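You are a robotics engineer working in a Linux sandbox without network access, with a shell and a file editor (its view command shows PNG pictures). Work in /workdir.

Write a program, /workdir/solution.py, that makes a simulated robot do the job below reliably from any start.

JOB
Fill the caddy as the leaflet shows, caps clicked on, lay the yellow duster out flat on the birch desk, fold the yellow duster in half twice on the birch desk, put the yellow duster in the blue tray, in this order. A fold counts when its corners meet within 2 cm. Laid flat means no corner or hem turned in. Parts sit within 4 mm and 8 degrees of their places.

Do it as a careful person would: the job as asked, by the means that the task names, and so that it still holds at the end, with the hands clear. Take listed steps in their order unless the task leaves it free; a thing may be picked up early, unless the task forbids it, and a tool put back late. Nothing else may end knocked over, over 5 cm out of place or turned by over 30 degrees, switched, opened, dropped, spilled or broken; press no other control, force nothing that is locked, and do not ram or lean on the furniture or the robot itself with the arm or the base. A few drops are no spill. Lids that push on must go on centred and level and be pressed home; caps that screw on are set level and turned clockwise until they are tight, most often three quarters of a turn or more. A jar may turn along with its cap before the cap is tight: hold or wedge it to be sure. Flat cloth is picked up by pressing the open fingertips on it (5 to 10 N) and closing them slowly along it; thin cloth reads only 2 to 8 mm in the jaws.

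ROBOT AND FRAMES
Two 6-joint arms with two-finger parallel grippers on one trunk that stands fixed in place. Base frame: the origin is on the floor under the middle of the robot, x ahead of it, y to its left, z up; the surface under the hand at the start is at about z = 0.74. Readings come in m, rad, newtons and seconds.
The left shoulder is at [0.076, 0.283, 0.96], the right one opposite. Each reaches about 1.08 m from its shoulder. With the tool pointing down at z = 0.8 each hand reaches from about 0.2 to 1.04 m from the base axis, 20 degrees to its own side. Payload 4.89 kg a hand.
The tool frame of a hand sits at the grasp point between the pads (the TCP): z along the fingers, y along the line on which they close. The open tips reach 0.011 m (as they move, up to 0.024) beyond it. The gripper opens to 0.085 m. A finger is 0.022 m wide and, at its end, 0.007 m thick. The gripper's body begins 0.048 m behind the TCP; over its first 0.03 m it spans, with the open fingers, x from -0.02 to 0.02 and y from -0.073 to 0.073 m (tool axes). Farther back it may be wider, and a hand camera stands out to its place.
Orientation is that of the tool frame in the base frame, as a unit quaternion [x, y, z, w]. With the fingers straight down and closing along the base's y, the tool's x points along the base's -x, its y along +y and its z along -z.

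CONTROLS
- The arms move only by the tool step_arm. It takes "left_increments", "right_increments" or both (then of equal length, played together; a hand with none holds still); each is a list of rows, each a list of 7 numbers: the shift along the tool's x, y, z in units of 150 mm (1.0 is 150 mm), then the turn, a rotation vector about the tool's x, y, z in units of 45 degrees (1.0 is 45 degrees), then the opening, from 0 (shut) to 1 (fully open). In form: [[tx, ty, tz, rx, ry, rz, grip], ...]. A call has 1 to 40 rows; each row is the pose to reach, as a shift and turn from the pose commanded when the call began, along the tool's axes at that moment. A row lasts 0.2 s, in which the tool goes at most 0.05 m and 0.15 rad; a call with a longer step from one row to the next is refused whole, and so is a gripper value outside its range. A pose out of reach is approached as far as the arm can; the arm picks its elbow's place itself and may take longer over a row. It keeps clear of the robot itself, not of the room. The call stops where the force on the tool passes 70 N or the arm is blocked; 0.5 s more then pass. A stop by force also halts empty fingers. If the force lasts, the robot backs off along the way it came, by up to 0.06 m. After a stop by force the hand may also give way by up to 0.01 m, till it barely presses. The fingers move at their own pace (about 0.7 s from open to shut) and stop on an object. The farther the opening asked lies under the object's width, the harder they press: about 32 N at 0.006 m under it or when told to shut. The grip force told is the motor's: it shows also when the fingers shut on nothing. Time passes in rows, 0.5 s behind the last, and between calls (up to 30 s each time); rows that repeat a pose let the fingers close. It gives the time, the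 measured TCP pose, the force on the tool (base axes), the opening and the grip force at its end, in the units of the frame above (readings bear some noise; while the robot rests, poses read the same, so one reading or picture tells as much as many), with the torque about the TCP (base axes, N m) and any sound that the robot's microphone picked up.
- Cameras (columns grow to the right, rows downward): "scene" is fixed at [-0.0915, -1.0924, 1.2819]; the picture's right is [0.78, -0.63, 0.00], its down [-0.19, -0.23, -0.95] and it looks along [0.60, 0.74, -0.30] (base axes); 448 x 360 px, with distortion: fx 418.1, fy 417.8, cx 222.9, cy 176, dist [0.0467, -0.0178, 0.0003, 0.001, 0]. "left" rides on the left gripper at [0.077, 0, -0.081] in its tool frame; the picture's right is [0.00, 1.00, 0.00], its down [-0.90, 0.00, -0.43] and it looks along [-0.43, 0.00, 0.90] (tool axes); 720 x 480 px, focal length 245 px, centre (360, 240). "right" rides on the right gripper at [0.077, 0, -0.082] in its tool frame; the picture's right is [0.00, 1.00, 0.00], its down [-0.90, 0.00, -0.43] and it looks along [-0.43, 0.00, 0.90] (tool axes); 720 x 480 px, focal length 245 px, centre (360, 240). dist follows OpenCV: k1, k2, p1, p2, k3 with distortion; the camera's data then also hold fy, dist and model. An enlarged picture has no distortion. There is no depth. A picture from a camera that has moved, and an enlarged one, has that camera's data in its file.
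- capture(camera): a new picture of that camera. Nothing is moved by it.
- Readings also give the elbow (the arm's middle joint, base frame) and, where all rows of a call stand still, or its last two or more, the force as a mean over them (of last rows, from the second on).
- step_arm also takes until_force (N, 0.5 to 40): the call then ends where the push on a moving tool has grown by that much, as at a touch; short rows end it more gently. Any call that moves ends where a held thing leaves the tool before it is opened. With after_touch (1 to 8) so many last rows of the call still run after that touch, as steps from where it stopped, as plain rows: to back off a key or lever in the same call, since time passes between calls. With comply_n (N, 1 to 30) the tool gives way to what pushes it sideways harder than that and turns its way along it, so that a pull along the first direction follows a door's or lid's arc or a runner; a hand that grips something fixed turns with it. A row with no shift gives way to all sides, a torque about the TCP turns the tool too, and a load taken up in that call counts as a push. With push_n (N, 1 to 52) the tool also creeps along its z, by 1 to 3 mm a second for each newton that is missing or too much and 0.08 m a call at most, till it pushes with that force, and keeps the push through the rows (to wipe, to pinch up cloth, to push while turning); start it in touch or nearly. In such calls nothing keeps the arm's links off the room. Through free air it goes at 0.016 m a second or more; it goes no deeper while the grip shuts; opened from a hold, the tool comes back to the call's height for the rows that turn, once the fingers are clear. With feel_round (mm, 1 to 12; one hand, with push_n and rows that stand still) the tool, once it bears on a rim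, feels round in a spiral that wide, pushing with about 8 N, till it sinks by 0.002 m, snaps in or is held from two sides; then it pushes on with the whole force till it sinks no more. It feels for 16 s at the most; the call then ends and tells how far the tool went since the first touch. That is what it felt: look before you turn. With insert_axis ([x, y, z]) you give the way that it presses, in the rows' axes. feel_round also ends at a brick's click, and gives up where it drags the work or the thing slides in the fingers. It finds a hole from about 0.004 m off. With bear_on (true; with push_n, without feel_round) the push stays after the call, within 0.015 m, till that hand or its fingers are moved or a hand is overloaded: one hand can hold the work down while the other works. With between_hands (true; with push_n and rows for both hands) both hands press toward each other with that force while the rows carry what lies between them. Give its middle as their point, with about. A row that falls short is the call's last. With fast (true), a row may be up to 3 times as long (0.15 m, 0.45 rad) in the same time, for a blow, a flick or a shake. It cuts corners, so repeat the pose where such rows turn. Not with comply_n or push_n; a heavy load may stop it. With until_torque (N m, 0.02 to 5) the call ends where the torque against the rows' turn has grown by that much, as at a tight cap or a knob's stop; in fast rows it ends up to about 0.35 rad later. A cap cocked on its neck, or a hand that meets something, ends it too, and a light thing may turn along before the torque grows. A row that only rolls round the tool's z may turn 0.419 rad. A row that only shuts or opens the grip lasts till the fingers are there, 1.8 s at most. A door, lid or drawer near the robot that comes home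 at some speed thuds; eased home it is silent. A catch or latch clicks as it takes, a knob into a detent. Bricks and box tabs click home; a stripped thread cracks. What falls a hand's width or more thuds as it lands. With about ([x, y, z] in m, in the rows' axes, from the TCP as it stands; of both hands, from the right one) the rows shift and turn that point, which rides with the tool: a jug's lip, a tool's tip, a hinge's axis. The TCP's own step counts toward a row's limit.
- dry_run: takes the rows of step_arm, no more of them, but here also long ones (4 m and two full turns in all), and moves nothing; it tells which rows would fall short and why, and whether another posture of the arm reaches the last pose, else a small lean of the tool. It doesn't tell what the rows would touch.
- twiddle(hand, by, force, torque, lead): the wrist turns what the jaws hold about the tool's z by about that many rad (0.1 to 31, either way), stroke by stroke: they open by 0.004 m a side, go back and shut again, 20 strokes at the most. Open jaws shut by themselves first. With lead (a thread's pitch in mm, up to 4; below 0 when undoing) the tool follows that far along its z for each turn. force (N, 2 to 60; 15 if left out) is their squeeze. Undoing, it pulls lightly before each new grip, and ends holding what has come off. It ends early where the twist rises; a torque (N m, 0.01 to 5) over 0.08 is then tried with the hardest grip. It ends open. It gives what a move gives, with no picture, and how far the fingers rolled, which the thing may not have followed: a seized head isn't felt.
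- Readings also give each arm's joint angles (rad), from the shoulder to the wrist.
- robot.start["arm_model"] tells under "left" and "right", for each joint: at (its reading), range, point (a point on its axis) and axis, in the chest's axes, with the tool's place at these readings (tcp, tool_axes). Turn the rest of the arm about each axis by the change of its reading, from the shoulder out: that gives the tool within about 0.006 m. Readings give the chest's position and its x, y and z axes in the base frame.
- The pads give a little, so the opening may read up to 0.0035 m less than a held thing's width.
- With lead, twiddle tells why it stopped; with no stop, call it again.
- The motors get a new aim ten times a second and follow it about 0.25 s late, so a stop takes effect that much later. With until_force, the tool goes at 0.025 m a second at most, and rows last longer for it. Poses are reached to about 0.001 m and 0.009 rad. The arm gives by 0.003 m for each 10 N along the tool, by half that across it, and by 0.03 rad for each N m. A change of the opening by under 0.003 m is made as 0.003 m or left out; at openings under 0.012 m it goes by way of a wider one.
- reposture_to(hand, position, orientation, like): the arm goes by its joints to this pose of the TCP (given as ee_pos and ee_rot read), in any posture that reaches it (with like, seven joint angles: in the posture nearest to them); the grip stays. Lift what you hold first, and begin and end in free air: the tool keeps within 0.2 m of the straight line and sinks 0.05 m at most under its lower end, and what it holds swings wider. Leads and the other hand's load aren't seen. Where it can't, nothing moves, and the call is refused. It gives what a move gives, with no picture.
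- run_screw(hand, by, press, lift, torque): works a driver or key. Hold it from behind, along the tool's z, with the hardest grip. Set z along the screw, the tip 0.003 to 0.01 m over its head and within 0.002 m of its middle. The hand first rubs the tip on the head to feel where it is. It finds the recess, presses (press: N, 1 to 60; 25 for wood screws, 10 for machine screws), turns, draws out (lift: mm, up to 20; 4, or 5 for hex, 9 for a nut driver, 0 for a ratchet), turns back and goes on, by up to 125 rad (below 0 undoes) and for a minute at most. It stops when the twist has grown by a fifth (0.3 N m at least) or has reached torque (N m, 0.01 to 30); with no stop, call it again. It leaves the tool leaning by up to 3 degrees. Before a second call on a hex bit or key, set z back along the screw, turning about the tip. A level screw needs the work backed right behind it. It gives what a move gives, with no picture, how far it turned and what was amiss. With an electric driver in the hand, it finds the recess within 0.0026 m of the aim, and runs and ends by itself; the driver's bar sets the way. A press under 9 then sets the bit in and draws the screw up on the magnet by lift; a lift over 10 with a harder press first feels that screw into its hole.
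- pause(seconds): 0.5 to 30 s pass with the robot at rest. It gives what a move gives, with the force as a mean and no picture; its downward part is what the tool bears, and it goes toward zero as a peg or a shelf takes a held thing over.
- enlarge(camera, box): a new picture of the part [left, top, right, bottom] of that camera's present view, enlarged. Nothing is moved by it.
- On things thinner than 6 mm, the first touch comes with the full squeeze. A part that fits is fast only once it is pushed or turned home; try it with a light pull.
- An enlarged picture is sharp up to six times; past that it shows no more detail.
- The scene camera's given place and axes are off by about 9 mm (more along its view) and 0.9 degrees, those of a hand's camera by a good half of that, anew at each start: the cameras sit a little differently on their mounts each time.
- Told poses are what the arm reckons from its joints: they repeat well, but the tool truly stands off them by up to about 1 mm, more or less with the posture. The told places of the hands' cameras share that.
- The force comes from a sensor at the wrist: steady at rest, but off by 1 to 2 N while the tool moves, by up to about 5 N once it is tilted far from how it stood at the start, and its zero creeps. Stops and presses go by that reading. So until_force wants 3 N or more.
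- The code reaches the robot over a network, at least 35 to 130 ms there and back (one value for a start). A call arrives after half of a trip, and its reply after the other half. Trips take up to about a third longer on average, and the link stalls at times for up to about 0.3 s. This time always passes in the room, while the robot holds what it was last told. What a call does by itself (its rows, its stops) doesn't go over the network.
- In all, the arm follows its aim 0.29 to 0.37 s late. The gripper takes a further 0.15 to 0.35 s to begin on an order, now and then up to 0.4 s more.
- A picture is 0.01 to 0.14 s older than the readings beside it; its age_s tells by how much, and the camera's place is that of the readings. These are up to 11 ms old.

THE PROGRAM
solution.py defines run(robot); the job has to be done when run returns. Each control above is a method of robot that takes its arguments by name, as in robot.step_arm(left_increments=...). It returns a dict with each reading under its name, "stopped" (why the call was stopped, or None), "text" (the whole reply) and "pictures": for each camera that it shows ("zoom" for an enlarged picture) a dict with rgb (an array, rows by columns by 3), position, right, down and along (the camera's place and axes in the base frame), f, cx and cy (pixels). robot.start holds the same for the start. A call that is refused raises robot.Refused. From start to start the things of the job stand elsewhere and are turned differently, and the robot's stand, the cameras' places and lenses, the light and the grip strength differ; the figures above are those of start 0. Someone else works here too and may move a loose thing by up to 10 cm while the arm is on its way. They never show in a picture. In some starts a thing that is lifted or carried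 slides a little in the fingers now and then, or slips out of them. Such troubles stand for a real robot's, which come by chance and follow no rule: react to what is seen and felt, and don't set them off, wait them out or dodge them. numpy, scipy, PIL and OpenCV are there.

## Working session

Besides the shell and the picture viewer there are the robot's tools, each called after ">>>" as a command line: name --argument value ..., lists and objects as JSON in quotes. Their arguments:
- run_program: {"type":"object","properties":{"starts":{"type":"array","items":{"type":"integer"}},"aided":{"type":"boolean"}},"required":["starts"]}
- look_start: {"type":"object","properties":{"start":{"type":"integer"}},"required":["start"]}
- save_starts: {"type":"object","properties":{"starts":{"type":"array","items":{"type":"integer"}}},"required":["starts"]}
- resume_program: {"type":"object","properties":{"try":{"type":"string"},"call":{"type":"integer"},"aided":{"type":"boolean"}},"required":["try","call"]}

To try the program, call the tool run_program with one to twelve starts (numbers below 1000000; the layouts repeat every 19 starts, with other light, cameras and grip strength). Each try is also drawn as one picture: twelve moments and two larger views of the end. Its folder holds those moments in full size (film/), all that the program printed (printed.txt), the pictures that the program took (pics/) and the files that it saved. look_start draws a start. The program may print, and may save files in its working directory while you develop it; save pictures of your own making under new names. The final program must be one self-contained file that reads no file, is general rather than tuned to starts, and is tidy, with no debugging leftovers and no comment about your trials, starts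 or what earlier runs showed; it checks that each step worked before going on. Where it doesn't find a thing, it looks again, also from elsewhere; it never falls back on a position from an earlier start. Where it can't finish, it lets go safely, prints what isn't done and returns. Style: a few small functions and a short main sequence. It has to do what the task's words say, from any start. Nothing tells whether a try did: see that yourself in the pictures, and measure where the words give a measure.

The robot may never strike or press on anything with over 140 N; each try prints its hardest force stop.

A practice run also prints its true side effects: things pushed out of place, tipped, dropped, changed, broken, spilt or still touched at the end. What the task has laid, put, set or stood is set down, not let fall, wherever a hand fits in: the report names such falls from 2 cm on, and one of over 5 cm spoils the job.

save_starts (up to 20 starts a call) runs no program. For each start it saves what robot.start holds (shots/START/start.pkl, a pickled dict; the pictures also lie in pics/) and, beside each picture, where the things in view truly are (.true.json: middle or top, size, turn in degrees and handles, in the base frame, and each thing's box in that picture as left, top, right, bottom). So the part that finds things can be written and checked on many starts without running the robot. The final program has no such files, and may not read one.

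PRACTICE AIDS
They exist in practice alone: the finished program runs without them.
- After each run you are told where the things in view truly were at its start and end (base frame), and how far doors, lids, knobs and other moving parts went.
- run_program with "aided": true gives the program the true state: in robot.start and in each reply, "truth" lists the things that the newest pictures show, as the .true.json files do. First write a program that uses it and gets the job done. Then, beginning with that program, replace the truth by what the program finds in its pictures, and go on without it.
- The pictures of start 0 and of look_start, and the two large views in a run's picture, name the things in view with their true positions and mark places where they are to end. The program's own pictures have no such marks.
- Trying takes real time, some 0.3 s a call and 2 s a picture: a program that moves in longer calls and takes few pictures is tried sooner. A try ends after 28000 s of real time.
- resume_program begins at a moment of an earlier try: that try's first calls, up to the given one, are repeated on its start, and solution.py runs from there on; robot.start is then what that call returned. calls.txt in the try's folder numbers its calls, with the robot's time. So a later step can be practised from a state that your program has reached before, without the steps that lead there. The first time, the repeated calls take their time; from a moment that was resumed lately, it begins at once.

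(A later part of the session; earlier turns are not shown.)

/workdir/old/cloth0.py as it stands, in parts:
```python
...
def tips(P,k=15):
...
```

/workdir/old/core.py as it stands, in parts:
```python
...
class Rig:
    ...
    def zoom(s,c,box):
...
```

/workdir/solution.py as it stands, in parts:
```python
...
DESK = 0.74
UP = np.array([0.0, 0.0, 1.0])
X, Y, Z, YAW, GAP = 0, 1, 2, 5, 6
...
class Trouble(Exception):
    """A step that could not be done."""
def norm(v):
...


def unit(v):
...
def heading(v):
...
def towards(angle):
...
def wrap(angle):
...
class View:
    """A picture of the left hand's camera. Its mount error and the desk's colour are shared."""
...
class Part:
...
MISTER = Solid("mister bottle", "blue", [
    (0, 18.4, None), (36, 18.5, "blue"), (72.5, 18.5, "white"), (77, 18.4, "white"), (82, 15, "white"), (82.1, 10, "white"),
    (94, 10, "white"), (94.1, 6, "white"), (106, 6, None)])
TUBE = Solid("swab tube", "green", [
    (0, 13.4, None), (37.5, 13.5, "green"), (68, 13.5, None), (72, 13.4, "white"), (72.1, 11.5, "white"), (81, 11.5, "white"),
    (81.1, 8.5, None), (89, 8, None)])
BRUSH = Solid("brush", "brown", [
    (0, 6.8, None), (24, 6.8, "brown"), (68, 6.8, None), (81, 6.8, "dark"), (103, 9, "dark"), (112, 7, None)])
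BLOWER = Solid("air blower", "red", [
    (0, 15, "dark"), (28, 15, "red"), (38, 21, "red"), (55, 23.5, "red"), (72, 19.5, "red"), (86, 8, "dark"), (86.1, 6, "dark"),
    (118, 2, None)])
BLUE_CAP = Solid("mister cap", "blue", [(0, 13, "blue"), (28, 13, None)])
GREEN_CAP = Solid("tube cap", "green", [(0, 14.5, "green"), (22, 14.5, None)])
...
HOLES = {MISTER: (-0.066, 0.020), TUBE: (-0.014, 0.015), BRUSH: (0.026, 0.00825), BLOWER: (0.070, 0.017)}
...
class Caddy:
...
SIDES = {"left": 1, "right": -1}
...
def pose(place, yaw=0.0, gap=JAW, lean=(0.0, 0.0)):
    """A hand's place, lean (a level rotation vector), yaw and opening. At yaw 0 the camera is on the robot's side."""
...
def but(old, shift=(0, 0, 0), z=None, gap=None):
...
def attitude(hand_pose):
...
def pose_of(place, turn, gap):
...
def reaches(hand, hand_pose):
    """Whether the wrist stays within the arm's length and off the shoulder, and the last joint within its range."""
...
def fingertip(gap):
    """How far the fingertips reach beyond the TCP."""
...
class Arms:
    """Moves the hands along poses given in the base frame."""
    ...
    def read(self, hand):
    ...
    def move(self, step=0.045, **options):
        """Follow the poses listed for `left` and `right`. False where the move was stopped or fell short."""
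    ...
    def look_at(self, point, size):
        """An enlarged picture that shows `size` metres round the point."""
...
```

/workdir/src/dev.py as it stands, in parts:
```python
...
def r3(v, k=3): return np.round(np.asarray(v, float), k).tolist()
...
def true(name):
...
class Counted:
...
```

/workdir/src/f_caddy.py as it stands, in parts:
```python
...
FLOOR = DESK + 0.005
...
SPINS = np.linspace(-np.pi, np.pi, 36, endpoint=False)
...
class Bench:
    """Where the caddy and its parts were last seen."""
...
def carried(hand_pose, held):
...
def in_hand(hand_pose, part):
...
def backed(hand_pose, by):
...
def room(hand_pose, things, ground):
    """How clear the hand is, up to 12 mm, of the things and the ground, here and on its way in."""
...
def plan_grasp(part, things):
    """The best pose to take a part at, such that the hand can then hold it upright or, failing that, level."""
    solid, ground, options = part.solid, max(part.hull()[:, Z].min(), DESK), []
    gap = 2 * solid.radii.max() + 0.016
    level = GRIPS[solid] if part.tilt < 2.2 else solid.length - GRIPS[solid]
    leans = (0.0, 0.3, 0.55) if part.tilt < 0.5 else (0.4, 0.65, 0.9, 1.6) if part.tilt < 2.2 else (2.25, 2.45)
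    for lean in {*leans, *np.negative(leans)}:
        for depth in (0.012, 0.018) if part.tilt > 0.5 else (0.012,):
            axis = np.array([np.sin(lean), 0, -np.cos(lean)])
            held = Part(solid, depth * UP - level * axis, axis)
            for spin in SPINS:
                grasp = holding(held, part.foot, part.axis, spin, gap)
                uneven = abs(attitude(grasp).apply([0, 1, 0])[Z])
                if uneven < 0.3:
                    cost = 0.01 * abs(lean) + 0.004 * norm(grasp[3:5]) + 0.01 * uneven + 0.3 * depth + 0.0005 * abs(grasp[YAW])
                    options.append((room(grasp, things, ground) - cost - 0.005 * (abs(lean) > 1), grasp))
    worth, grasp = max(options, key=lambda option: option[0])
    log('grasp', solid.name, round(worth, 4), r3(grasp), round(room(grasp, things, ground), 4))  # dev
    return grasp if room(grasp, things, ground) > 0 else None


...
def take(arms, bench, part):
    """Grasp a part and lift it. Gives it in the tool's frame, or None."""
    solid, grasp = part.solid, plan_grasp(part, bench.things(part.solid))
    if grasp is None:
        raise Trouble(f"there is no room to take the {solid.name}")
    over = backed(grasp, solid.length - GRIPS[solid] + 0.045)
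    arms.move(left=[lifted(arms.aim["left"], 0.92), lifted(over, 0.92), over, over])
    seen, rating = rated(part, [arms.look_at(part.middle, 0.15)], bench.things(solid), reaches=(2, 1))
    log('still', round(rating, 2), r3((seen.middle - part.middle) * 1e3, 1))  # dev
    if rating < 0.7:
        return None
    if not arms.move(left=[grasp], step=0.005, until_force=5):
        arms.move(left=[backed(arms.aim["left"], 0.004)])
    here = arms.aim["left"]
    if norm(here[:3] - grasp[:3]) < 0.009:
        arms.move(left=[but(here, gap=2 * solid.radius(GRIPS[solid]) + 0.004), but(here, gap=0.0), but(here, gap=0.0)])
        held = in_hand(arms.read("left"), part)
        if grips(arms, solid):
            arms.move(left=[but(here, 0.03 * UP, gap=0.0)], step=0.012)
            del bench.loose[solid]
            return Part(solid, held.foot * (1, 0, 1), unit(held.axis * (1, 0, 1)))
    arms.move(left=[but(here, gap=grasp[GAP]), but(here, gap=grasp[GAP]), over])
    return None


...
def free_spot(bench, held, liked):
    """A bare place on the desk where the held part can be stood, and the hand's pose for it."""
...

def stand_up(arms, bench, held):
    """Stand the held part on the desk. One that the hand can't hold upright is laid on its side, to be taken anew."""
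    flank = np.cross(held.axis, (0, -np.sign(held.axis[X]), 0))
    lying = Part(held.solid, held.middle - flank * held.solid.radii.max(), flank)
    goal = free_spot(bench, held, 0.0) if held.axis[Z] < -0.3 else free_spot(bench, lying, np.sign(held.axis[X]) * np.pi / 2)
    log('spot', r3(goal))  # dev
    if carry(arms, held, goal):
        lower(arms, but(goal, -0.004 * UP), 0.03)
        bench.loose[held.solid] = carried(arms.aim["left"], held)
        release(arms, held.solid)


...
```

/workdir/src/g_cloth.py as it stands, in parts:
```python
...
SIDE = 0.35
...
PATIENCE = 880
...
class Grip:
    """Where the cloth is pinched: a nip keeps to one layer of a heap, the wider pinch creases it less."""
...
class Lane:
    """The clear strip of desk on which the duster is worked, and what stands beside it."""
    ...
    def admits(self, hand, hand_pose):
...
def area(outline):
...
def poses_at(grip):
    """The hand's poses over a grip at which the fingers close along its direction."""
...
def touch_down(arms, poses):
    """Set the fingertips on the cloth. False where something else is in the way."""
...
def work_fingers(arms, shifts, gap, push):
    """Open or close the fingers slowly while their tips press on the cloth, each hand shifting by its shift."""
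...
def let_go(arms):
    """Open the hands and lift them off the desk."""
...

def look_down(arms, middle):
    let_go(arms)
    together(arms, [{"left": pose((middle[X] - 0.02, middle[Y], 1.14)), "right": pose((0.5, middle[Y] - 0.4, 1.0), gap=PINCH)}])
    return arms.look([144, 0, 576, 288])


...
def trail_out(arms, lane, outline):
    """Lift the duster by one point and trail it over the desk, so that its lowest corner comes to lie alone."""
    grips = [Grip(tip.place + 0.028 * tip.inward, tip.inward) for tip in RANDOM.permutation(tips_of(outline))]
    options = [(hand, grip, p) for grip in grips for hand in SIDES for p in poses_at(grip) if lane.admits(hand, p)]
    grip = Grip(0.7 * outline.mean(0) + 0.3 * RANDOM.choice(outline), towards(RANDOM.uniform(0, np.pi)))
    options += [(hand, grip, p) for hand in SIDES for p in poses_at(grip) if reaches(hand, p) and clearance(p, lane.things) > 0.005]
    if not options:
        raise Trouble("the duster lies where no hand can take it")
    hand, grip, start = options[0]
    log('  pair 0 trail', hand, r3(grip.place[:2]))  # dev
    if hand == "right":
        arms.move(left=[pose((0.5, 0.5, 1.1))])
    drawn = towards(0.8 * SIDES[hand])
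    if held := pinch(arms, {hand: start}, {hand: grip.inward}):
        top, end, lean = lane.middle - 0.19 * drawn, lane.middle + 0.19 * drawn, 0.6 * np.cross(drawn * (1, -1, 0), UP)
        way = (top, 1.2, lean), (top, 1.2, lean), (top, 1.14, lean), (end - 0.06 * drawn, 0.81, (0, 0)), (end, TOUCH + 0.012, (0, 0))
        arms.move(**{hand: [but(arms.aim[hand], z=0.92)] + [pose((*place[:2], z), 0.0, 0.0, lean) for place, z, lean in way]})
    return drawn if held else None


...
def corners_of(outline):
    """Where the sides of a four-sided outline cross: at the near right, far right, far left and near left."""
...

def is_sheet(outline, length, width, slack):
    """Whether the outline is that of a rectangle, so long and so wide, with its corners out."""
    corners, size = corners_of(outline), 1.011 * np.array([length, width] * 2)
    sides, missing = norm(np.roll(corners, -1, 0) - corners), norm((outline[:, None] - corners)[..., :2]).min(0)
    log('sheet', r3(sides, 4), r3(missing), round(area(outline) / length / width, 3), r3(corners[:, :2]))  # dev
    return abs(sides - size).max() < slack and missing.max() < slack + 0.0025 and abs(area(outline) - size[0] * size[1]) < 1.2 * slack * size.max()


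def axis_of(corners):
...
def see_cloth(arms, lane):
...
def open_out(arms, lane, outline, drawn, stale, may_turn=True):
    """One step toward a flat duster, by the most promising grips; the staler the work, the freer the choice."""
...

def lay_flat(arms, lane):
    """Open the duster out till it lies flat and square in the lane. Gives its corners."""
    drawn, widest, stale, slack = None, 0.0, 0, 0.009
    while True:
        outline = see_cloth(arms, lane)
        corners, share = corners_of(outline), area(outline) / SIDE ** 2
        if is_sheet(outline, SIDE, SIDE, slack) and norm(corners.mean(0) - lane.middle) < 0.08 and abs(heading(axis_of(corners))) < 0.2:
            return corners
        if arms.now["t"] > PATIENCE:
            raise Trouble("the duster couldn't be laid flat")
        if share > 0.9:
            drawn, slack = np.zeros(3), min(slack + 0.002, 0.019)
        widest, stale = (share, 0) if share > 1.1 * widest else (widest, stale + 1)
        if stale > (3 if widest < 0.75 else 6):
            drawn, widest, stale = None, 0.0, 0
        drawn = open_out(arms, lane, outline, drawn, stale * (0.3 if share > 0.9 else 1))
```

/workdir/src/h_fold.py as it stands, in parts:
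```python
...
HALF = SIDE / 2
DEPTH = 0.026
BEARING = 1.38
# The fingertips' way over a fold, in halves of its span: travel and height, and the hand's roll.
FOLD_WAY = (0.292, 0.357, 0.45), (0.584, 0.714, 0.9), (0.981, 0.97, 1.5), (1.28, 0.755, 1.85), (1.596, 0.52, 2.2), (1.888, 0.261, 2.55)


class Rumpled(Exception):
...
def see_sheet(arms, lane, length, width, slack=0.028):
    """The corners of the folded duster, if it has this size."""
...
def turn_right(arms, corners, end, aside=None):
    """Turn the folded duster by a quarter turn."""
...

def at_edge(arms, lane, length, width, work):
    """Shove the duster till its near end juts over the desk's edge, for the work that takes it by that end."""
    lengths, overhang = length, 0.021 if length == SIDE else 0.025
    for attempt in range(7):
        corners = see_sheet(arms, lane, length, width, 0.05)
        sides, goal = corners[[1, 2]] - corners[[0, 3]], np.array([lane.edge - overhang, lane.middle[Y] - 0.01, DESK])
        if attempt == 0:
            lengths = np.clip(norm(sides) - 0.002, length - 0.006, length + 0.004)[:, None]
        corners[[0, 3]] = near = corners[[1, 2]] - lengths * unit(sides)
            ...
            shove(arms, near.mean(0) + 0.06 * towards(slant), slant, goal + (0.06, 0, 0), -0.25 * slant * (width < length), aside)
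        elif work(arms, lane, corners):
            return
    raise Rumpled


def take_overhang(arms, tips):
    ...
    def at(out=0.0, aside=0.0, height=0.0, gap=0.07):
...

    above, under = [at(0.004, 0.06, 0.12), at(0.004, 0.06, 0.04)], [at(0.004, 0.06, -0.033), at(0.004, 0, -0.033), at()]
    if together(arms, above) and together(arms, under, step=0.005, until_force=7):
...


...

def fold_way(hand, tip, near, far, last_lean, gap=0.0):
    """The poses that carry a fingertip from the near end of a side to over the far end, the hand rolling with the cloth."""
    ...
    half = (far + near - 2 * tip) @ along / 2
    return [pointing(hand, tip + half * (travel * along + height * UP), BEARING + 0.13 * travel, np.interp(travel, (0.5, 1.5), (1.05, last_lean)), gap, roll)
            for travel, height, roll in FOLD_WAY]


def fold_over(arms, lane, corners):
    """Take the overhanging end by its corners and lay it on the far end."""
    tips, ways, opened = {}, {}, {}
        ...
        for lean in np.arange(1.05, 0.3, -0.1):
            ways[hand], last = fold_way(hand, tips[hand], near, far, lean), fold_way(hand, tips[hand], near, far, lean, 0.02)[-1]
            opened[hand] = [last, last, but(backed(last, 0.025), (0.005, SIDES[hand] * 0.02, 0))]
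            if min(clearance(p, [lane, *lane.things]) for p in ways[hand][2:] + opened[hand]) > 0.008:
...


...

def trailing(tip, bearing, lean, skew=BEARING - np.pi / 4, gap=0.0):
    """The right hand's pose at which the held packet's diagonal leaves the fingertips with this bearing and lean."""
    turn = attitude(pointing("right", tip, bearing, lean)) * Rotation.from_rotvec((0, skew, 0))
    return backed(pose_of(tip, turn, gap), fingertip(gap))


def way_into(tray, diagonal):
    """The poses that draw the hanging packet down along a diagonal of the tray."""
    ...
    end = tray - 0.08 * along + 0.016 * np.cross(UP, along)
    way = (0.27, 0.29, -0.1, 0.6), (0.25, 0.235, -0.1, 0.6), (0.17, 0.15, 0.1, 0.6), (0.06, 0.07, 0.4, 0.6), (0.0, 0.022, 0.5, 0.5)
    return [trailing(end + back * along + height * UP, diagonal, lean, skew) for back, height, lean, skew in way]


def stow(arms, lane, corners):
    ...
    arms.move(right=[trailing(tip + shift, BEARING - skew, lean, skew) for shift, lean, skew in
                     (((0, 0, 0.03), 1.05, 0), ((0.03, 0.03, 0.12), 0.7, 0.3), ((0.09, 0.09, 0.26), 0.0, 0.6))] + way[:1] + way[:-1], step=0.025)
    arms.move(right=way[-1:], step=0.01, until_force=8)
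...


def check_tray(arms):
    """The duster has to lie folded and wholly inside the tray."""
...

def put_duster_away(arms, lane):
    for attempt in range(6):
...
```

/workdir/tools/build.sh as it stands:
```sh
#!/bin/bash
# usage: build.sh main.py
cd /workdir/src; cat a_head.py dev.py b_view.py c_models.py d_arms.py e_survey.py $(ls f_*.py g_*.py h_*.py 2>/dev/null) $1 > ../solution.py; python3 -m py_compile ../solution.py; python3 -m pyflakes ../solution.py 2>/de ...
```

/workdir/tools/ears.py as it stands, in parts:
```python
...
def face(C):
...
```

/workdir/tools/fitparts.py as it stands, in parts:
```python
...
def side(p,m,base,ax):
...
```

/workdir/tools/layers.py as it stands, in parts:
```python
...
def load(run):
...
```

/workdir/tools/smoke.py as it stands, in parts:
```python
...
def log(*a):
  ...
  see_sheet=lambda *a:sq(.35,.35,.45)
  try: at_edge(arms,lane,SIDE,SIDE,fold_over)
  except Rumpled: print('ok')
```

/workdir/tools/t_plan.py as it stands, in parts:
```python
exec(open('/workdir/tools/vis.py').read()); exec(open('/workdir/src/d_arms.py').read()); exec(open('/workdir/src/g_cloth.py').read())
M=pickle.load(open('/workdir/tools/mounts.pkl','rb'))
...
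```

```bash
cd /workdir; python3 - <<'EOF'
import re
def sub(path, old, new):
    s=open(path).read(); assert s.count(old)==1,(path,old,s.count(old)); open(path,'w').write(s.replace(old,new))
G,H,F,D='src/g_cloth.py','src/h_fold.py','src/f_caddy.py','src/dev.py'
# ---- bearing
sub(H,"BEARING = 1.38\n","BEARING = 1.45\nSKEW = BEARING - np.pi / 4\n")
sub(H,"""# The fingertips' way over a fold, in halves of its span: travel and height, and the hand's roll.
FOLD_WAY = (0.292, 0.357, 0.45), (0.584, 0.714, 0.9), (0.981, 0.97, 1.5), (1.28, 0.755, 1.85), (1.596, 0.52, 2.2), (1.888, 0.261, 2.55)
""","""# The fingertips' ways from the desk's edge: travel and height in halves of the cloth's length, and the hand's roll.
LIFT = (0.29, 0.36, 0.45), (0.58, 0.71, 0.9)
FOLD = *LIFT, (0.98, 0.97, 1.5), (1.28, 0.755, 1.85), (1.6, 0.52, 2.2), (1.905, 0.26, 2.55)
TURN_OVER = *LIFT, (0.75, 1.3, 1.4), (0.5, 2.25, 1.57), *[(0.17, 2.25, 1.57)] * 4, (0.17, 2.0, 1.57), (1.7, 0.55, 2.2), (2.24, 0.26, 2.55)
""")
sub(H,"above, under = [at(0.004, 0.06, 0.12), at(0.004, 0.06, 0.04)], [at(0.004, 0.06, -0.033), at(0.004, 0, -0.033), at()]",
      "above, under = [at(0.007, 0.06, 0.12), at(0.007, 0.06, 0.04)], [at(0.007, 0.06, -0.033), at(0.007, 0, -0.033), at(0.002, 0, -0.006), at()]")
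sub(H,"def fold_way(hand, tip, near, far, last_lean, gap=0.0):","def fold_way(hand, tip, near, far, way, last_lean, gap=0.0):")
sub(H,"BEARING + 0.13 * travel","BEARING + 0.095 * travel")
sub(H,"for travel, height, roll in FOLD_WAY]","for travel, height, roll in way]")
sub(H,'''def fold_over(arms, lane, corners):
    """Take the overhanging end by its corners and lay it on the far end."""''','''def lay_over(arms, lane, corners, way):
    """Take the overhanging end by its corners and carry it over to the far side."""''')
sub(H,"""            ways[hand], last = fold_way(hand, tips[hand], near, far, lean), fold_way(hand, tips[hand], near, far, lean, 0.02)[-1]
""","""            ways[hand] = fold_way(hand, tips[hand], near, far, way, lean)
            last = fold_way(hand, tips[hand], near, far, way, lean, 0.02)[-1]
""")
sub(H,"def at_edge(arms, lane, length, width, work):","def at_edge(arms, lane, length, width, work, *details):")
sub(H,"elif work(arms, lane, corners):","elif work(arms, lane, corners, *details):")
sub(H,"def trailing(tip, bearing, lean, skew=BEARING - np.pi / 4, gap=0.0):","def trailing(tip, bearing, lean, skew):")
sub(H,"return backed(pose_of(tip, turn, gap), fingertip(gap))","return backed(pose_of(tip, turn, 0.0), fingertip(0.0))")
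sub(H,"""    way = (0.27, 0.29, -0.1, 0.6), (0.25, 0.235, -0.1, 0.6), (0.17, 0.15, 0.1, 0.6), (0.06, 0.07, 0.4, 0.6), (0.0, 0.022, 0.5, 0.5)
""","""    way = (0.27, 0.29, -0.1, SKEW), (0.25, 0.235, -0.1, SKEW), (0.17, 0.15, 0.1, SKEW), (0.06, 0.07, 0.4, SKEW), (0.0, 0.022, 0.5, SKEW - 0.12)
""")
sub(H,"((0.09, 0.09, 0.26), 0.0, 0.6))]","((0.09, 0.09, 0.26), 0.0, SKEW))]")
sub(H,'    arms.move(left=[pose((0.5, 0.5, 1.1))])\n','    make_way(arms, "right")\n')
sub(G,'''    if hand == "right":
        arms.move(left=[pose((0.5, 0.5, 1.1))])
''','''    make_way(arms, hand)
''')
sub(G,'''def look_down(arms, middle):''','''def make_way(arms, hand):
    """Before the right hand works alone, the left one leaves its lookout."""
    if hand == "right":
        arms.move(left=[pose((0.5, 0.5, 1.1))])


def look_down(arms, middle):''')
# ---- flatness
sub(G,'''def is_sheet(outline, length, width, slack):''','''def missing(outline):
    """How far the outline stays from each of its corners."""
    return norm((outline[:, None] - corners_of(outline))[..., :2]).min(0)


def is_sheet(outline, length, width, slack):''')
sub(G,"""    sides, missing = norm(np.roll(corners, -1, 0) - corners), norm((outline[:, None] - corners)[..., :2]).min(0)
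    log('sheet', r3(sides, 4), r3(missing), round(area(outline) / length / width, 3), r3(corners[:, :2]))  # dev
    return abs(sides - size).max() < slack and missing.max() < slack + 0.0025 and abs(area(outline) - size[0] * size[1]) < 1.2 * slack * size.max()
""","""    sides, excess = norm(np.roll(corners, -1, 0) - corners), (area(outline) - size[0] * size[1]) / size.max()
    log('sheet', r3(sides, 4), r3(missing(outline)), round(area(outline) / length / width, 3), r3(corners[:, :2]))  # dev
    return max(*abs(sides - size), *missing(outline), abs(excess) / 1.2) < slack
""")
s=open(G).read(); s=s[:s.index("def lay_flat(arms, lane):")]+'''def smooth_corners(arms, lane, outline):
    """Stroke out corners that are turned up: one finger holds the cloth, the other moves off over the corner."""
    corners = corners_of(outline)
    for corner in corners[missing(outline) > 0.0065]:
        inward = unit(corners.mean(0) - corner)
        hand = "left" if inward[Y] < 0 else "right"
        if ends := [p for p in poses_at(Grip(corner + 0.045 * inward, inward, 0.08)) if lane.admits(hand, p)]:
            start = pose(ends[0][:3] + 0.033 * inward, ends[0][YAW], 0.014, 0.025 * np.cross(UP, inward))
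            make_way(arms, hand)
            arms.move(**{hand: [but(start, z=0.89)]})
            if touch_down(arms, {hand: start}):
                work_fingers(arms, {hand: -0.033 * inward}, 0.08, 5)
            log('WIPED', hand, r3(corner))  # dev
            let_go(arms)
    return see_cloth(arms, lane) if missing(outline).max() > 0.0065 else outline


'''
open(G,'w').write(s)
s=open(H).read(); s=s[:s.index("def put_duster_away")]+'''def lay_flat(arms, lane):
    """Open the duster out till it lies flat and square in the lane. A corner tucked under is stroked out from the other face."""
    drawn, widest, stale, slack, turned = None, 0.0, 0, 0.01, False
    while arms.now["t"] < PATIENCE:
        outline = see_cloth(arms, lane)
        corners, share = corners_of(outline), area(outline) / SIDE ** 2
        nearly = is_sheet(outline, SIDE, SIDE, 0.024) and norm(corners.mean(0) - lane.middle) < 0.08 and abs(heading(axis_of(corners))) < 0.2
        if nearly:
            outline = smooth_corners(arms, lane, outline)
            if is_sheet(outline, SIDE, SIDE, slack):
                return
            slack = min(slack + 0.0005, 0.013)
        if turned := nearly and not turned:
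            log('  pair 0 flip')  # dev
            at_edge(arms, lane, SIDE, SIDE, lay_over, TURN_OVER)
            continue
        widest, stale = (share, 0) if share > 1.1 * widest else (widest, stale + 1)
        if stale > (3 if widest < 0.75 else 6):
            drawn, widest, stale = None, 0.0, 0
        elif share > 0.9:
            drawn = np.zeros(3)
        drawn = open_out(arms, lane, outline, drawn, stale * (0.3 if share > 0.9 else 1))
    raise Trouble("the duster couldn't be laid flat and folded")


def check_fold(arms, lane, length, width):
    corners = see_sheet(arms, lane, length, width)
    for k in (0, 1):
        zoom(arms, corners[k], corners, f'{length}_{k}')  # dev


def put_duster_away(arms, lane):
    while True:
        try:
            lay_flat(arms, lane)
            at_edge(arms, lane, SIDE, SIDE, lay_over, FOLD)
            turn_right(arms, see_sheet(arms, lane, HALF, SIDE), lane.middle, (-0.055, 0.085, 0))
            check_fold(arms, lane, SIDE, HALF)
            at_edge(arms, lane, SIDE, HALF, lay_over, FOLD)
            turn_right(arms, see_sheet(arms, lane, HALF, HALF), lane.middle - (0.07, 0, 0))
            check_fold(arms, lane, HALF, HALF)
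            at_edge(arms, lane, HALF, HALF, stow)
            return check_tray(arms)
        except Rumpled:
            print("The duster doesn't lie as it should; it is laid out again.")
            log('RUMPLED')  # dev


'''
open(H,'w').write(s)
open(D,'a').write('''def zoom(arms, at, corners, tag):
    v = arms.look_at(at + 0.15 * (corners.mean(0) - at), 0.1); SEEN[0] += 1
    pickle.dump((corners, true('yellow duster'), np.clip(v.rgb, 0, 255).astype(np.uint8), v.eye, v.axes, v.f, v.centre), open(f'z{SEEN[0]}_{tag}.pkl', 'wb'))


''')
# ---- caddy
sub(F,'''    """The best pose to take a part at, such that the hand can then hold it upright or, failing that, level."""''',
      '''    """The best pose to take a part at, such that the hand can then hold it upright or, failing that, level; and its worth."""''')
sub(F,"""                if uneven < 0.3:
                    cost = 0.01 * abs(lean) + 0.004 * norm(grasp[3:5]) + 0.01 * uneven + 0.3 * depth + 0.0005 * abs(grasp[YAW])
                    options.append((room(grasp, things, ground) - cost - 0.005 * (abs(lean) > 1), grasp))
    worth, grasp = max(options, key=lambda option: option[0])
    log('grasp', solid.name, round(worth, 4), r3(grasp), round(room(grasp, things, ground), 4))  # dev
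    return grasp if room(grasp, things, ground) > 0 else None
""","""                if uneven < 0.3 and (clear := room(grasp, things, ground)) > 0:
                    cost = 0.01 * abs(lean) + 0.004 * norm(grasp[3:5]) + 0.01 * uneven + 0.3 * depth + 0.0005 * abs(grasp[YAW])
                    options.append((grasp, clear - cost - 0.005 * (abs(lean) > 1)))
    return max(options, key=lambda option: option[1], default=(None, -1.0))
""")
sub(F,"""    solid, grasp = part.solid, plan_grasp(part, bench.things(part.solid))
""","""    solid, (grasp, worth) = part.solid, plan_grasp(part, bench.things(part.solid))
    log('grasp', solid.name, round(worth, 4), grasp is not None and r3(grasp))  # dev
""")
sub(F,"""    flank = np.cross(held.axis, (0, -np.sign(held.axis[X]), 0))
    lying = Part(held.solid, held.middle - flank * held.solid.radii.max(), flank)
    goal = free_spot(bench, held, 0.0) if held.axis[Z] < -0.3 else free_spot(bench, lying, np.sign(held.axis[X]) * np.pi / 2)
""","""    goal = free_spot(bench, held, 0.0) if held.axis[Z] < -0.3 else lying_spot(bench, held)
""")
sub(F,'''def stand_up(arms, bench, held):''','''def lying_spot(bench, held):
    """The hand's pose that lays the held part on its side, turned the way in which it is best taken again."""
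    flank = np.cross(held.axis, (0, -np.sign(held.axis[X]), 0))
    lying = Part(held.solid, held.middle - flank * held.solid.radii.max(), flank)
    goals = [free_spot(bench, lying, liked) for liked in SPINS[3::6]]
    return max(goals, key=lambda goal: plan_grasp(carried(goal, held), bench.things())[1])


def stand_up(arms, bench, held):''')
EOF
sed -i 's/^PATIENCE = .*/PATIENCE = 1000/' src/g_cloth.py
cat > src/x8.py <<'EOF'
def run(robot):
    robot = Counted(robot); arms = Arms(robot)
    View.mount = np.array([-0.006963154431958037, -0.0010939086742914425, -0.0026696072974417124, -0.00265508782222631, 0.005639681114994108, 0.0035702447613420608])
    View.birch = np.array([162.5503692626953, 144.14309692382812, 108.60722351074219])
    caddy = Caddy(np.array([0.746, 0.487, 0.774]), -1.438)
    things = [caddy] + [Part(s, np.r_[caddy.at(HOLES[s][0])[:2], FLOOR], UP) for s in HOLES]
    try:
        put_duster_away(arms, Lane(things)); print('Done')
    except Exception:
        import traceback; log(traceback.format_exc())
EOF
bash tools/build.sh z_main.py
sed -i 's/print(fold_over(arms,lane,sq(.35,.35,lane.edge-.021)),arms.now\[.t.\])/print(lay_over(arms,lane,sq(.35,.35,lane.edge-.021),FOLD),arms.now["t"]); print(lay_over(arms,lane,sq(.35,.35,lane.edge-.021),TURN_OVER),arms.now["t"]); smooth_corners(arms,lane,o); print(arms.now["t"])/; s/at_edge(arms,lane,SIDE,SIDE,fold_over)/at_edge(arms,lane,SIDE,SIDE,lay_over,FOLD)/; s/\[::2\]/[::12]/' tools/smoke.py
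python3 tools/smoke.py 038
cat > tools/lying2.py <<'EOF'
import sys, os, time; sys.path.insert(0,'/workdir'); os.chdir('/tmp')
from solution import *
class V:
    def shows(s,c,p): return np.ones(p.shape[:-1])
caddy=Caddy(np.array([0.731,0.456,0.774]),-1.8)
b=Bench(caddy,{BRUSH:Part(BRUSH,np.array([0.59,0.414,0.746]),UP),BLOWER:Part(BLOWER,np.array([0.558,0.2,0.763]),towards(1.5)),GREEN_CAP:Part(GREEN_CAP,np.array([0.484,0.445,0.746]),UP)},{s:Part(s,np.r_[caddy.at(HOLES[s][0])[:2],FLOOR],UP) for s in (MISTER,TUBE)},[V()])
ax=towards(-np.pi/2); p=Part(BLUE_CAP,np.array([0.58,0.56,DESK+0.013])-ax*0.014,ax)
t=time.time(); g,w=plan_grasp(p,b.things()); print(r3(g),w,time.time()-t)
held=in_hand(g,p); held=Part(p.solid,held.foot*(1,0,1),unit(held.axis*(1,0,1)))
t=time.time(); goal=lying_spot(b,held); q=carried(goal,held); print(r3(goal),r3(q.middle),r3(q.axis),time.time()-t); g,w=plan_grasp(q,b.things()); print(r3(g),w)
for d in np.arange(0.6,2.3,0.2):
    print(round(d,1),[[int(all(reaches('right',p) for p in way_into(np.array([x,y,DESK]),d))) for y in (-0.2,-0.3,-0.4,-0.45)] for x in (0.58,0.66,0.75)])
EOF
python3 tools/lying2.py
```

```text
Counter({('side',): 5, ('part',): 3, ('trail',): 2, ('any',): 1})
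True 19.900000000000002
True 47.30000000000001
88.90000000000003
{'left': array([ 0.705     ,  0.125     ,  0.751     ,  0.        ,  0.        ,
       -1.57079633,  0.085     ]), 'right': array([ 0.535     ,  0.015     ,  0.751     ,  0.        ,  0.        ,
       -1.57079633,  0.085     ])} 97.90000000000003
{'left': array([ 0.62      ,  0.07      ,  0.751     ,  0.        ,  0.        ,
       -1.57079633,  0.085     ]), 'right': array([ 0.535     ,  0.015     ,  0.751     ,  0.        ,  0.        ,
       -1.57079633,  0.085     ])} 107.90000000000003
ok
[0.58, 0.558, 0.771, -0.029, -0.0, -1.571, 0.042] -0.015302212867017634 0.10327291488647461
[0.602, 0.521, 0.771, 0.015, -0.025, 0.524, 0.0] [0.6, 0.52, 0.753] [0.866, 0.5, 0.0] 0.797081708908081
[0.612, 0.527, 0.767, -0.335, 0.581, 0.524, 0.042] -0.005344984705634385
0.6 [[1, 1, 1, 1], [0, 0, 0, 0], [0, 0, 0, 0]]
0.8 [[0, 1, 1, 1], [0, 0, 0, 0], [0, 0, 0, 0]]
1.0 [[0, 1, 1, 1], [0, 0, 0, 0], [0, 0, 0, 0]]
1.2 [[0, 1, 1, 1], [0, 0, 0, 0], [0, 0, 0, 0]]
1.4 [[1, 1, 1, 1], [0, 0, 1, 1], [0, 0, 0, 0]]
1.6 [[1, 1, 1, 1], [0, 0, 1, 1], [0, 0, 0, 0]]
1.8 [[1, 1, 1, 1], [0, 1, 1, 1], [0, 0, 0, 0]]
2.0 [[1, 1, 1, 1], [1, 1, 1, 1], [0, 0, 1, 1]]
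2.2 [[1, 1, 1, 1], [1, 1, 1, 1], [0, 0, 0, 0]]
```

```bash
cd /workdir; cat > tools/stowreach.py <<'EOF'
import sys, os, time, glob, re; sys.path.insert(0,'/workdir'); os.chdir('/tmp')
from solution import *
import solution as S
def why(hand_pose,hand='right'):
    wrist = hand_pose[:3] - 0.242 * attitude(hand_pose).apply(UP) - (0.06, 0.42 * SIDES[hand], 0.96)
    out = np.sqrt(max(norm(wrist[:2]) ** 2 - 0.127 ** 2, 0))
    swing = heading(wrist) + SIDES[hand] * np.arctan2(0.127, out)
    return r3([out, np.hypot(out, wrist[2] + 0.1), np.hypot(out - 0.1, wrist[2] + 0.1), hand_pose[YAW] - swing],2)
trays={}
for f in glob.glob('/workdir/shots/*/pics/*scene*.true.json')+glob.glob('/workdir/shots/*/*scene*.true.json'):
    import json
    d=json.load(open(f)); d=d if isinstance(d,list) else d.get('things',d)
    for t in d:
        if t['name']=='blue tray' and 'centre' in t: trays[int(re.search(r'shots/(\d+)',f)[1])%19]=(t['centre'],t['yaw'])
for k,(c,yaw) in sorted(trays.items()):
    tray=np.r_[c[:2],DESK]; turn=np.radians(yaw)
    ds=sorted(wrap(turn + np.pi / 4 + np.pi / 2 * np.arange(4) - 1.4) + 1.4, key=lambda d: abs(d - 1.4))
    out=[]
    for sk in (0.6,0.665):
        S.SKEW=sk; out.append([''.join(str(int(reaches('right',p))) for p in way_into(tray,d)) for d in ds])
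    print(k,r3(c[:2],2),r3(ds,2),out,why(way_into(tray,ds[0])[0]))
EOF
python3 tools/stowreach.py; for s in 039_start16 039_start19 039_start20 038_start0 038_start4 038_start7 038_start18; do echo $s; awk '/^TRAY/{n++} n==1' runs/$s/log.txt | grep -E "^TRAY| r n=" | tail -6 | head -4| cut -c1-200; done
```

```text
0 [0.59, -0.22] [0.77, 2.34, -0.8, 3.91] [['01111', '11111', '11111', '11111'], ['01111', '11111', '11111', '11111']] [0.81, 0.89, 0.8, -0.98]
1 [0.68, -0.24] [0.82, 2.39, -0.75, 3.96] [['00111', '11111', '11111', '11111'], ['00111', '11111', '11111', '11111']] [0.89, 0.97, 0.88, -0.9]
2 [0.66, -0.37] [1.85, 0.28, 3.42, -1.29] [['11111', '01111', '11111', '11111'], ['11111', '01111', '11111', '11111']] [0.73, 0.82, 0.74, 0.01]
3 [0.65, -0.3] [1.15, 2.72, -0.42, 4.29] [['01111', '11111', '11111', '00111'], ['00111', '11111', '11111', '00111']] [0.84, 0.92, 0.83, -0.61]
4 [0.6, -0.28] [0.66, 2.23, -0.91, 3.8] [['01111', '11111', '11111', '11111'], ['01111', '11111', '11111', '11111']] [0.8, 0.88, 0.8, -0.97]
5 [0.56, -0.27] [0.66, 2.23, -0.91, 3.8] [['11111', '11111', '11111', '11111'], ['11111', '11111', '11111', '11111']] [0.77, 0.86, 0.77, -0.99]
6 [0.56, -0.32] [0.8, 2.37, -0.77, 3.94] [['11111', '11111', '11111', '01111'], ['11111', '11111', '11111', '01111']] [0.76, 0.84, 0.76, -0.82]
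7 [0.68, -0.31] [0.65, 2.22, -0.93, 3.79] [['00111', '11111', '11111', '11111'], ['00111', '11111', '11111', '11111']] [0.87, 0.95, 0.86, -0.95]
8 [0.62, -0.31] [0.96, 2.53, -0.61, 4.1] [['01111', '11111', '11111', '11111'], ['01111', '11111', '11111', '11111']] [0.82, 0.9, 0.81, -0.73]
9 [0.59, -0.26] [1.17, 2.74, -0.4, 4.31] [['11111', '11111', '11111', '00111'], ['11111', '11111', '11111', '00111']] [0.8, 0.88, 0.79, -0.66]
10 [0.62, -0.38] [0.82, 2.39, -0.75, 3.96] [['01111', '11111', '11111', '11111'], ['01111', '11111', '11111', '11111']] [0.81, 0.9, 0.81, -0.74]
11 [0.6, -0.23] [0.7, 2.27, -0.87, 3.84] [['01111', '11111', '11111', '11111'], ['01111', '11111', '11111', '11111']] [0.81, 0.9, 0.81, -1.01]
12 [0.6, -0.28] [0.96, 2.53, -0.61, 4.1] [['01111', '11111', '11111', '11111'], ['01111', '11111', '11111', '11111']] [0.81, 0.89, 0.8, -0.78]
13 [0.63, -0.31] [2.06, 0.49, 3.63, -1.08] [['11111', '01111', '11111', '11111'], ['11111', '01111', '11111', '11111']] [0.69, 0.79, 0.7, 0.08]
14 [0.62, -0.28] [0.99, 2.57, -0.58, 4.14] [['01111', '11111', '11111', '11111'], ['01111', '11111', '11111', '11111']] [0.82, 0.91, 0.82, -0.74]
15 [0.56, -0.34] [0.8, 2.37, -0.77, 3.94] [['11111', '11111', '11111', '01111'], ['11111', '11111', '11111', '01111']] [0.76, 0.84, 0.76, -0.8]
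16 [0.72, -0.39] [0.82, 2.39, -0.75, 3.96] [['00111', '11111', '11111', '11111'], ['00111', '11111', '11111', '11111']] [0.9, 0.98, 0.89, -0.73]
17 [0.64, -0.33] [0.77, 2.34, -0.8, 3.91] [['01111', '11111', '11111', '11111'], ['01111', '11111', '11111', '11111']] [0.83, 0.92, 0.83, -0.84]
18 [0.65, -0.37] [0.82, 2.39, -0.75, 3.96] [['01111', '11111', '11111', '11111'], ['01111', '11111', '11111', '11111']] [0.84, 0.92, 0.83, -0.76]
039_start16
  #344 t=779.0 re=1982 r n=8 aim=[0.78, -0.46, 0.78, -0.074, 0.688, 0.958, 0.0] d=[-0.1, -0.0, -0.4] F=[-1.8, 1.2, 1.0] op=0.0035 gf=37.3  
  #345 t=781.4 re=1992 r n=7 aim=[0.823, -0.466, 0.819, -0.074, 0.689, 0.959, 0.024] d=[-16.8, 2.5, -13.7] F=[-1.1, 0.3, -1.4] op=0.0235 gf=0.0 ['right hand out of reach, approached as far as the arm 
  #346 t=783.0 re=1994 r n=3 aim=[0.806, -0.464, 0.89, -0.074, 0.686, 0.961, 0.05] d=[-1.3, -0.5, -64.1] F=[-1.1, 0.9, -1.3] op=0.0508 gf=0.1 ['right hand out of reach, approached as far as the arm ca
  #347 t=784.1 re=1996 r n=3 aim=[0.805, -0.464, 0.89, -0.074, 0.681, 0.961, 0.05] d=[-1.9, 0.2, -42.9] F=[-1.0, 0.5, -1.0] op=0.0508 gf=0.1 ['right hand out of reach, approached as far as the arm can
039_start19
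  #377 t=850.5 re=2193 r n=40 aim=[0.524, -0.16, 0.91, -0.36, 0.489, 0.811, 0.0] d=[0.5, -1.0, -1.2] F=[0.5, 0.2, 1.1] op=0.0051 gf=3.7  
  #378 t=852.4 re=2210 r n=6 aim=[0.606, -0.242, 0.828, -0.183, 0.683, 0.905, 0.0] d=[0.6, 0.8, 0.5] F=[0.1, 0.5, 0.8] op=0.0051 gf=3.7  
  #379 t=856.2 re=2237 r n=8 aim=[0.648, -0.288, 0.78, -0.041, 0.69, 0.91, 0.0] d=[0.6, 0.8, 0.5] F=[0.1, 1.1, 0.7] op=0.0054 gf=4.4  
  #380 t=858.8 re=2245 r n=7 aim=[0.691, -0.297, 0.819, -0.04, 0.69, 0.909, 0.024] d=[0.2, 0.0, 0.0] F=[-0.2, 0.6, 0.4] op=0.0245 gf=0.0  
039_start20
  #382 t=856.8 re=2391 r n=40 aim=[0.601, -0.177, 0.927, -0.406, 0.447, 0.843, 0.0] d=[0.3, -0.2, -0.3] F=[1.2, -0.2, -0.8] op=0.0039 gf=40.8  
  #383 t=859.0 re=2404 r n=7 aim=[0.699, -0.267, 0.828, -0.214, 0.674, 0.95, 0.0] d=[0.3, -0.0, -0.3] F=[1.8, 1.2, -0.4] op=0.0039 gf=41.1  
  #384 t=862.8 re=2423 r n=8 aim=[0.743, -0.311, 0.78, -0.072, 0.688, 0.955, 0.0] d=[-0.2, 0.2, -0.4] F=[1.8, 1.8, 1.0] op=0.0039 gf=40.9  
  #385 t=865.3 re=2434 r n=7 aim=[0.786, -0.318, 0.819, -0.072, 0.688, 0.956, 0.024] d=[-0.2, 0.4, -0.3] F=[1.8, 1.6, -0.5] op=0.0239 gf=0.1  
038_start0
  #194 t=439.3 re=1937 r n=40 aim=[0.521, -0.159, 0.91, -0.353, 0.494, 0.797, 0.0] d=[-0.6, 0.1, -0.0] F=[0.1, 0.7, -0.3] op=0.004 gf=31.8  
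  #195 t=441.2 re=1949 r n=6 aim=[0.602, -0.243, 0.828, -0.174, 0.686, 0.891, 0.0] d=[-0.2, -0.5, -0.5] F=[0.5, 0.2, -0.8] op=0.004 gf=32.4  
  #196 t=445.0 re=1965 r n=8 aim=[0.643, -0.289, 0.78, -0.031, 0.691, 0.896, 0.0] d=[0.0, 0.4, -0.3] F=[0.0, 0.9, 0.8] op=0.004 gf=32.0  
  #197 t=447.5 re=1972 r n=7 aim=[0.686, -0.299, 0.819, -0.028, 0.69, 0.895, 0.024] d=[-0.3, -0.2, -0.2] F=[0.5, 0.3, -1.7] op=0.024 gf=0.0  
038_start4
  #205 t=474.5 re=2124 r n=40 aim=[0.556, -0.23, 0.896, -0.268, 0.556, 0.71, 0.0] d=[-0.7, -0.9, 0.1] F=[-1.3, 1.3, 1.1] op=0.0052 gf=4.6  
  #206 t=476.2 re=2132 r n=5 aim=[0.616, -0.306, 0.828, -0.103, 0.7, 0.788, 0.0] d=[-0.3, 0.0, 0.2] F=[-1.0, 0.6, 1.4] op=0.0052 gf=4.6  
  #207 t=480.1 re=2150 r n=8 aim=[0.652, -0.356, 0.78, 0.039, 0.691, 0.793, 0.0] d=[-0.3, -0.5, -0.3] F=[-1.3, 0.2, 1.7] op=0.0052 gf=5.1  
  #208 t=482.8 re=2160 r n=7 aim=[0.693, -0.37, 0.819, 0.039, 0.692, 0.792, 0.024] d=[-0.4, -0.2, -0.4] F=[-1.0, -0.5, 0.9] op=0.024 gf=0.1  
038_start7
  #244 t=575.8 re=2278 r n=40 aim=[0.636, -0.26, 0.896, -0.253, 0.563, 0.684, 0.0] d=[-0.3, -0.6, 0.8] F=[-0.5, 1.1, 0.5] op=0.0041 gf=29.1  
  #245 t=577.6 re=2286 r n=5 aim=[0.693, -0.337, 0.828, -0.085, 0.702, 0.763, 0.0] d=[-0.5, -1.0, -0.1] F=[-0.4, 0.6, 0.9] op=0.0041 gf=28.9  
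  #246 t=581.5 re=2304 r n=8 aim=[0.729, -0.389, 0.78, 0.057, 0.689, 0.768, 0.0] d=[-0.3, -0.1, 0.4] F=[-0.6, 0.5, 1.0] op=0.0041 gf=29.2  
  #247 t=584.3 re=2314 r n=7 aim=[0.769, -0.403, 0.819, 0.056, 0.689, 0.769, 0.024] d=[-0.3, -0.0, -0.8] F=[-0.2, 0.8, 0.0] op=0.0241 gf=0.0  
038_start18
  #169 t=393.3 re=1850 r n=40 aim=[0.572, -0.3, 0.927, -0.404, 0.448, 0.839, 0.0] d=[1.5, 0.1, -0.5] F=[-0.1, -1.4, -0.3] op=0.0042 gf=40.4  
  #170 t=395.4 re=1869 r n=7 aim=[0.669, -0.39, 0.828, -0.211, 0.675, 0.946, 0.0] d=[-0.3, 0.1, 0.2] F=[-1.1, -1.4, 1.5] op=0.0042 gf=40.4  
  #171 t=399.3 re=1901 r n=8 aim=[0.713, -0.435, 0.78, -0.069, 0.688, 0.951, 0.0] d=[-0.4, -0.1, 0.5] F=[-1.4, -0.9, 2.9] op=0.0042 gf=41.1  
  #172 t=401.9 re=1913 r n=7 aim=[0.755, -0.442, 0.819, -0.07, 0.689, 0.951, 0.024] d=[-0.3, 0.9, -0.1] F=[-1.6, -0.9, 1.7] op=0.0239 gf=0.0  
```

```bash
cd /workdir; sed -i 's/^SKEW = .*/SKEW = 0.62/' src/h_fold.py; bash tools/build.sh x8.py
```

```text
(no output)
```

>>> resume_program --try "039_start19" --call 258 --aided true

```text
start 19: the program ran to its end; ended at 1052 s after 199 calls; force stops 0; side effects: none; picture: runs/041_start19/film.png
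truly, at the start (base frame, m): cleaning caddy middle [0.747, 0.487, 0.757], turned -83.0 degrees; mister bottle middle [0.485, 0.463, 0.799], turned -169.0 degrees; swab tube middle [0.562, 0.533, 0.786], turned -172.0 degrees; dusting brush middle [0.597, 0.462, 0.802], turned -90.0 degrees; air blower middle [0.691, 0.528, 0.784], turned 111.0 degrees; mister cap middle [0.477, 0.529, 0.76], turned -55.0 degrees; tube cap middle [0.458, 0.399, 0.755], turned -103.0 degrees; yellow duster middle [0.721, 0.159, 0.758], its own corners [[0.677, 0.141, 0.741], [0.635, 0.211, 0.764], [0.811, 0.152, 0.744], [0.834, 0.077, 0.742]], 21% lying open; birch desk top [0.799, 0.137, 0.74], turned 90.0 degrees; blue tray top [0.586, -0.22, 0.744], turned -91.0 degrees; bottle board middle [0.549, 0.462, 0.754], turned -90.0 degrees; blue tray middle [0.586, -0.22, 0.754], turned -91.0 degrees
truly, at the end (base frame, m): cleaning caddy middle [0.747, 0.487, 0.757], turned -83.0 degrees; mister bottle middle [0.738, 0.552, 0.798], turned -69.0 degrees; swab tube middle [0.744, 0.502, 0.785], turned -73.0 degrees; dusting brush middle [0.749, 0.462, 0.801], turned 10.0 degrees; air blower middle [0.755, 0.418, 0.804], turned -141.0 degrees; mister cap middle [0.738, 0.552, 0.841], turned 41.0 degrees; tube cap middle [0.744, 0.502, 0.828], turned -5.0 degrees; yellow duster middle [0.614, 0.115, 0.742], its own corners [[0.787, 0.29, 0.745], [0.773, -0.053, 0.741], [0.519, -0.062, 0.741], [0.52, 0.289, 0.741]], 88% lying open; birch desk top [0.799, 0.137, 0.74], turned 90.0 degrees; blue tray top [0.586, -0.22, 0.744], turned -91.0 degrees; blue tray middle [0.586, -0.22, 0.754], turned -91.0 degrees; caddy leaflet middle [1.03, 0.411, 0.873], turned -88.0 degrees; bottle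 board middle [0.549, 0.462, 0.754], turned -90.0 degrees
```

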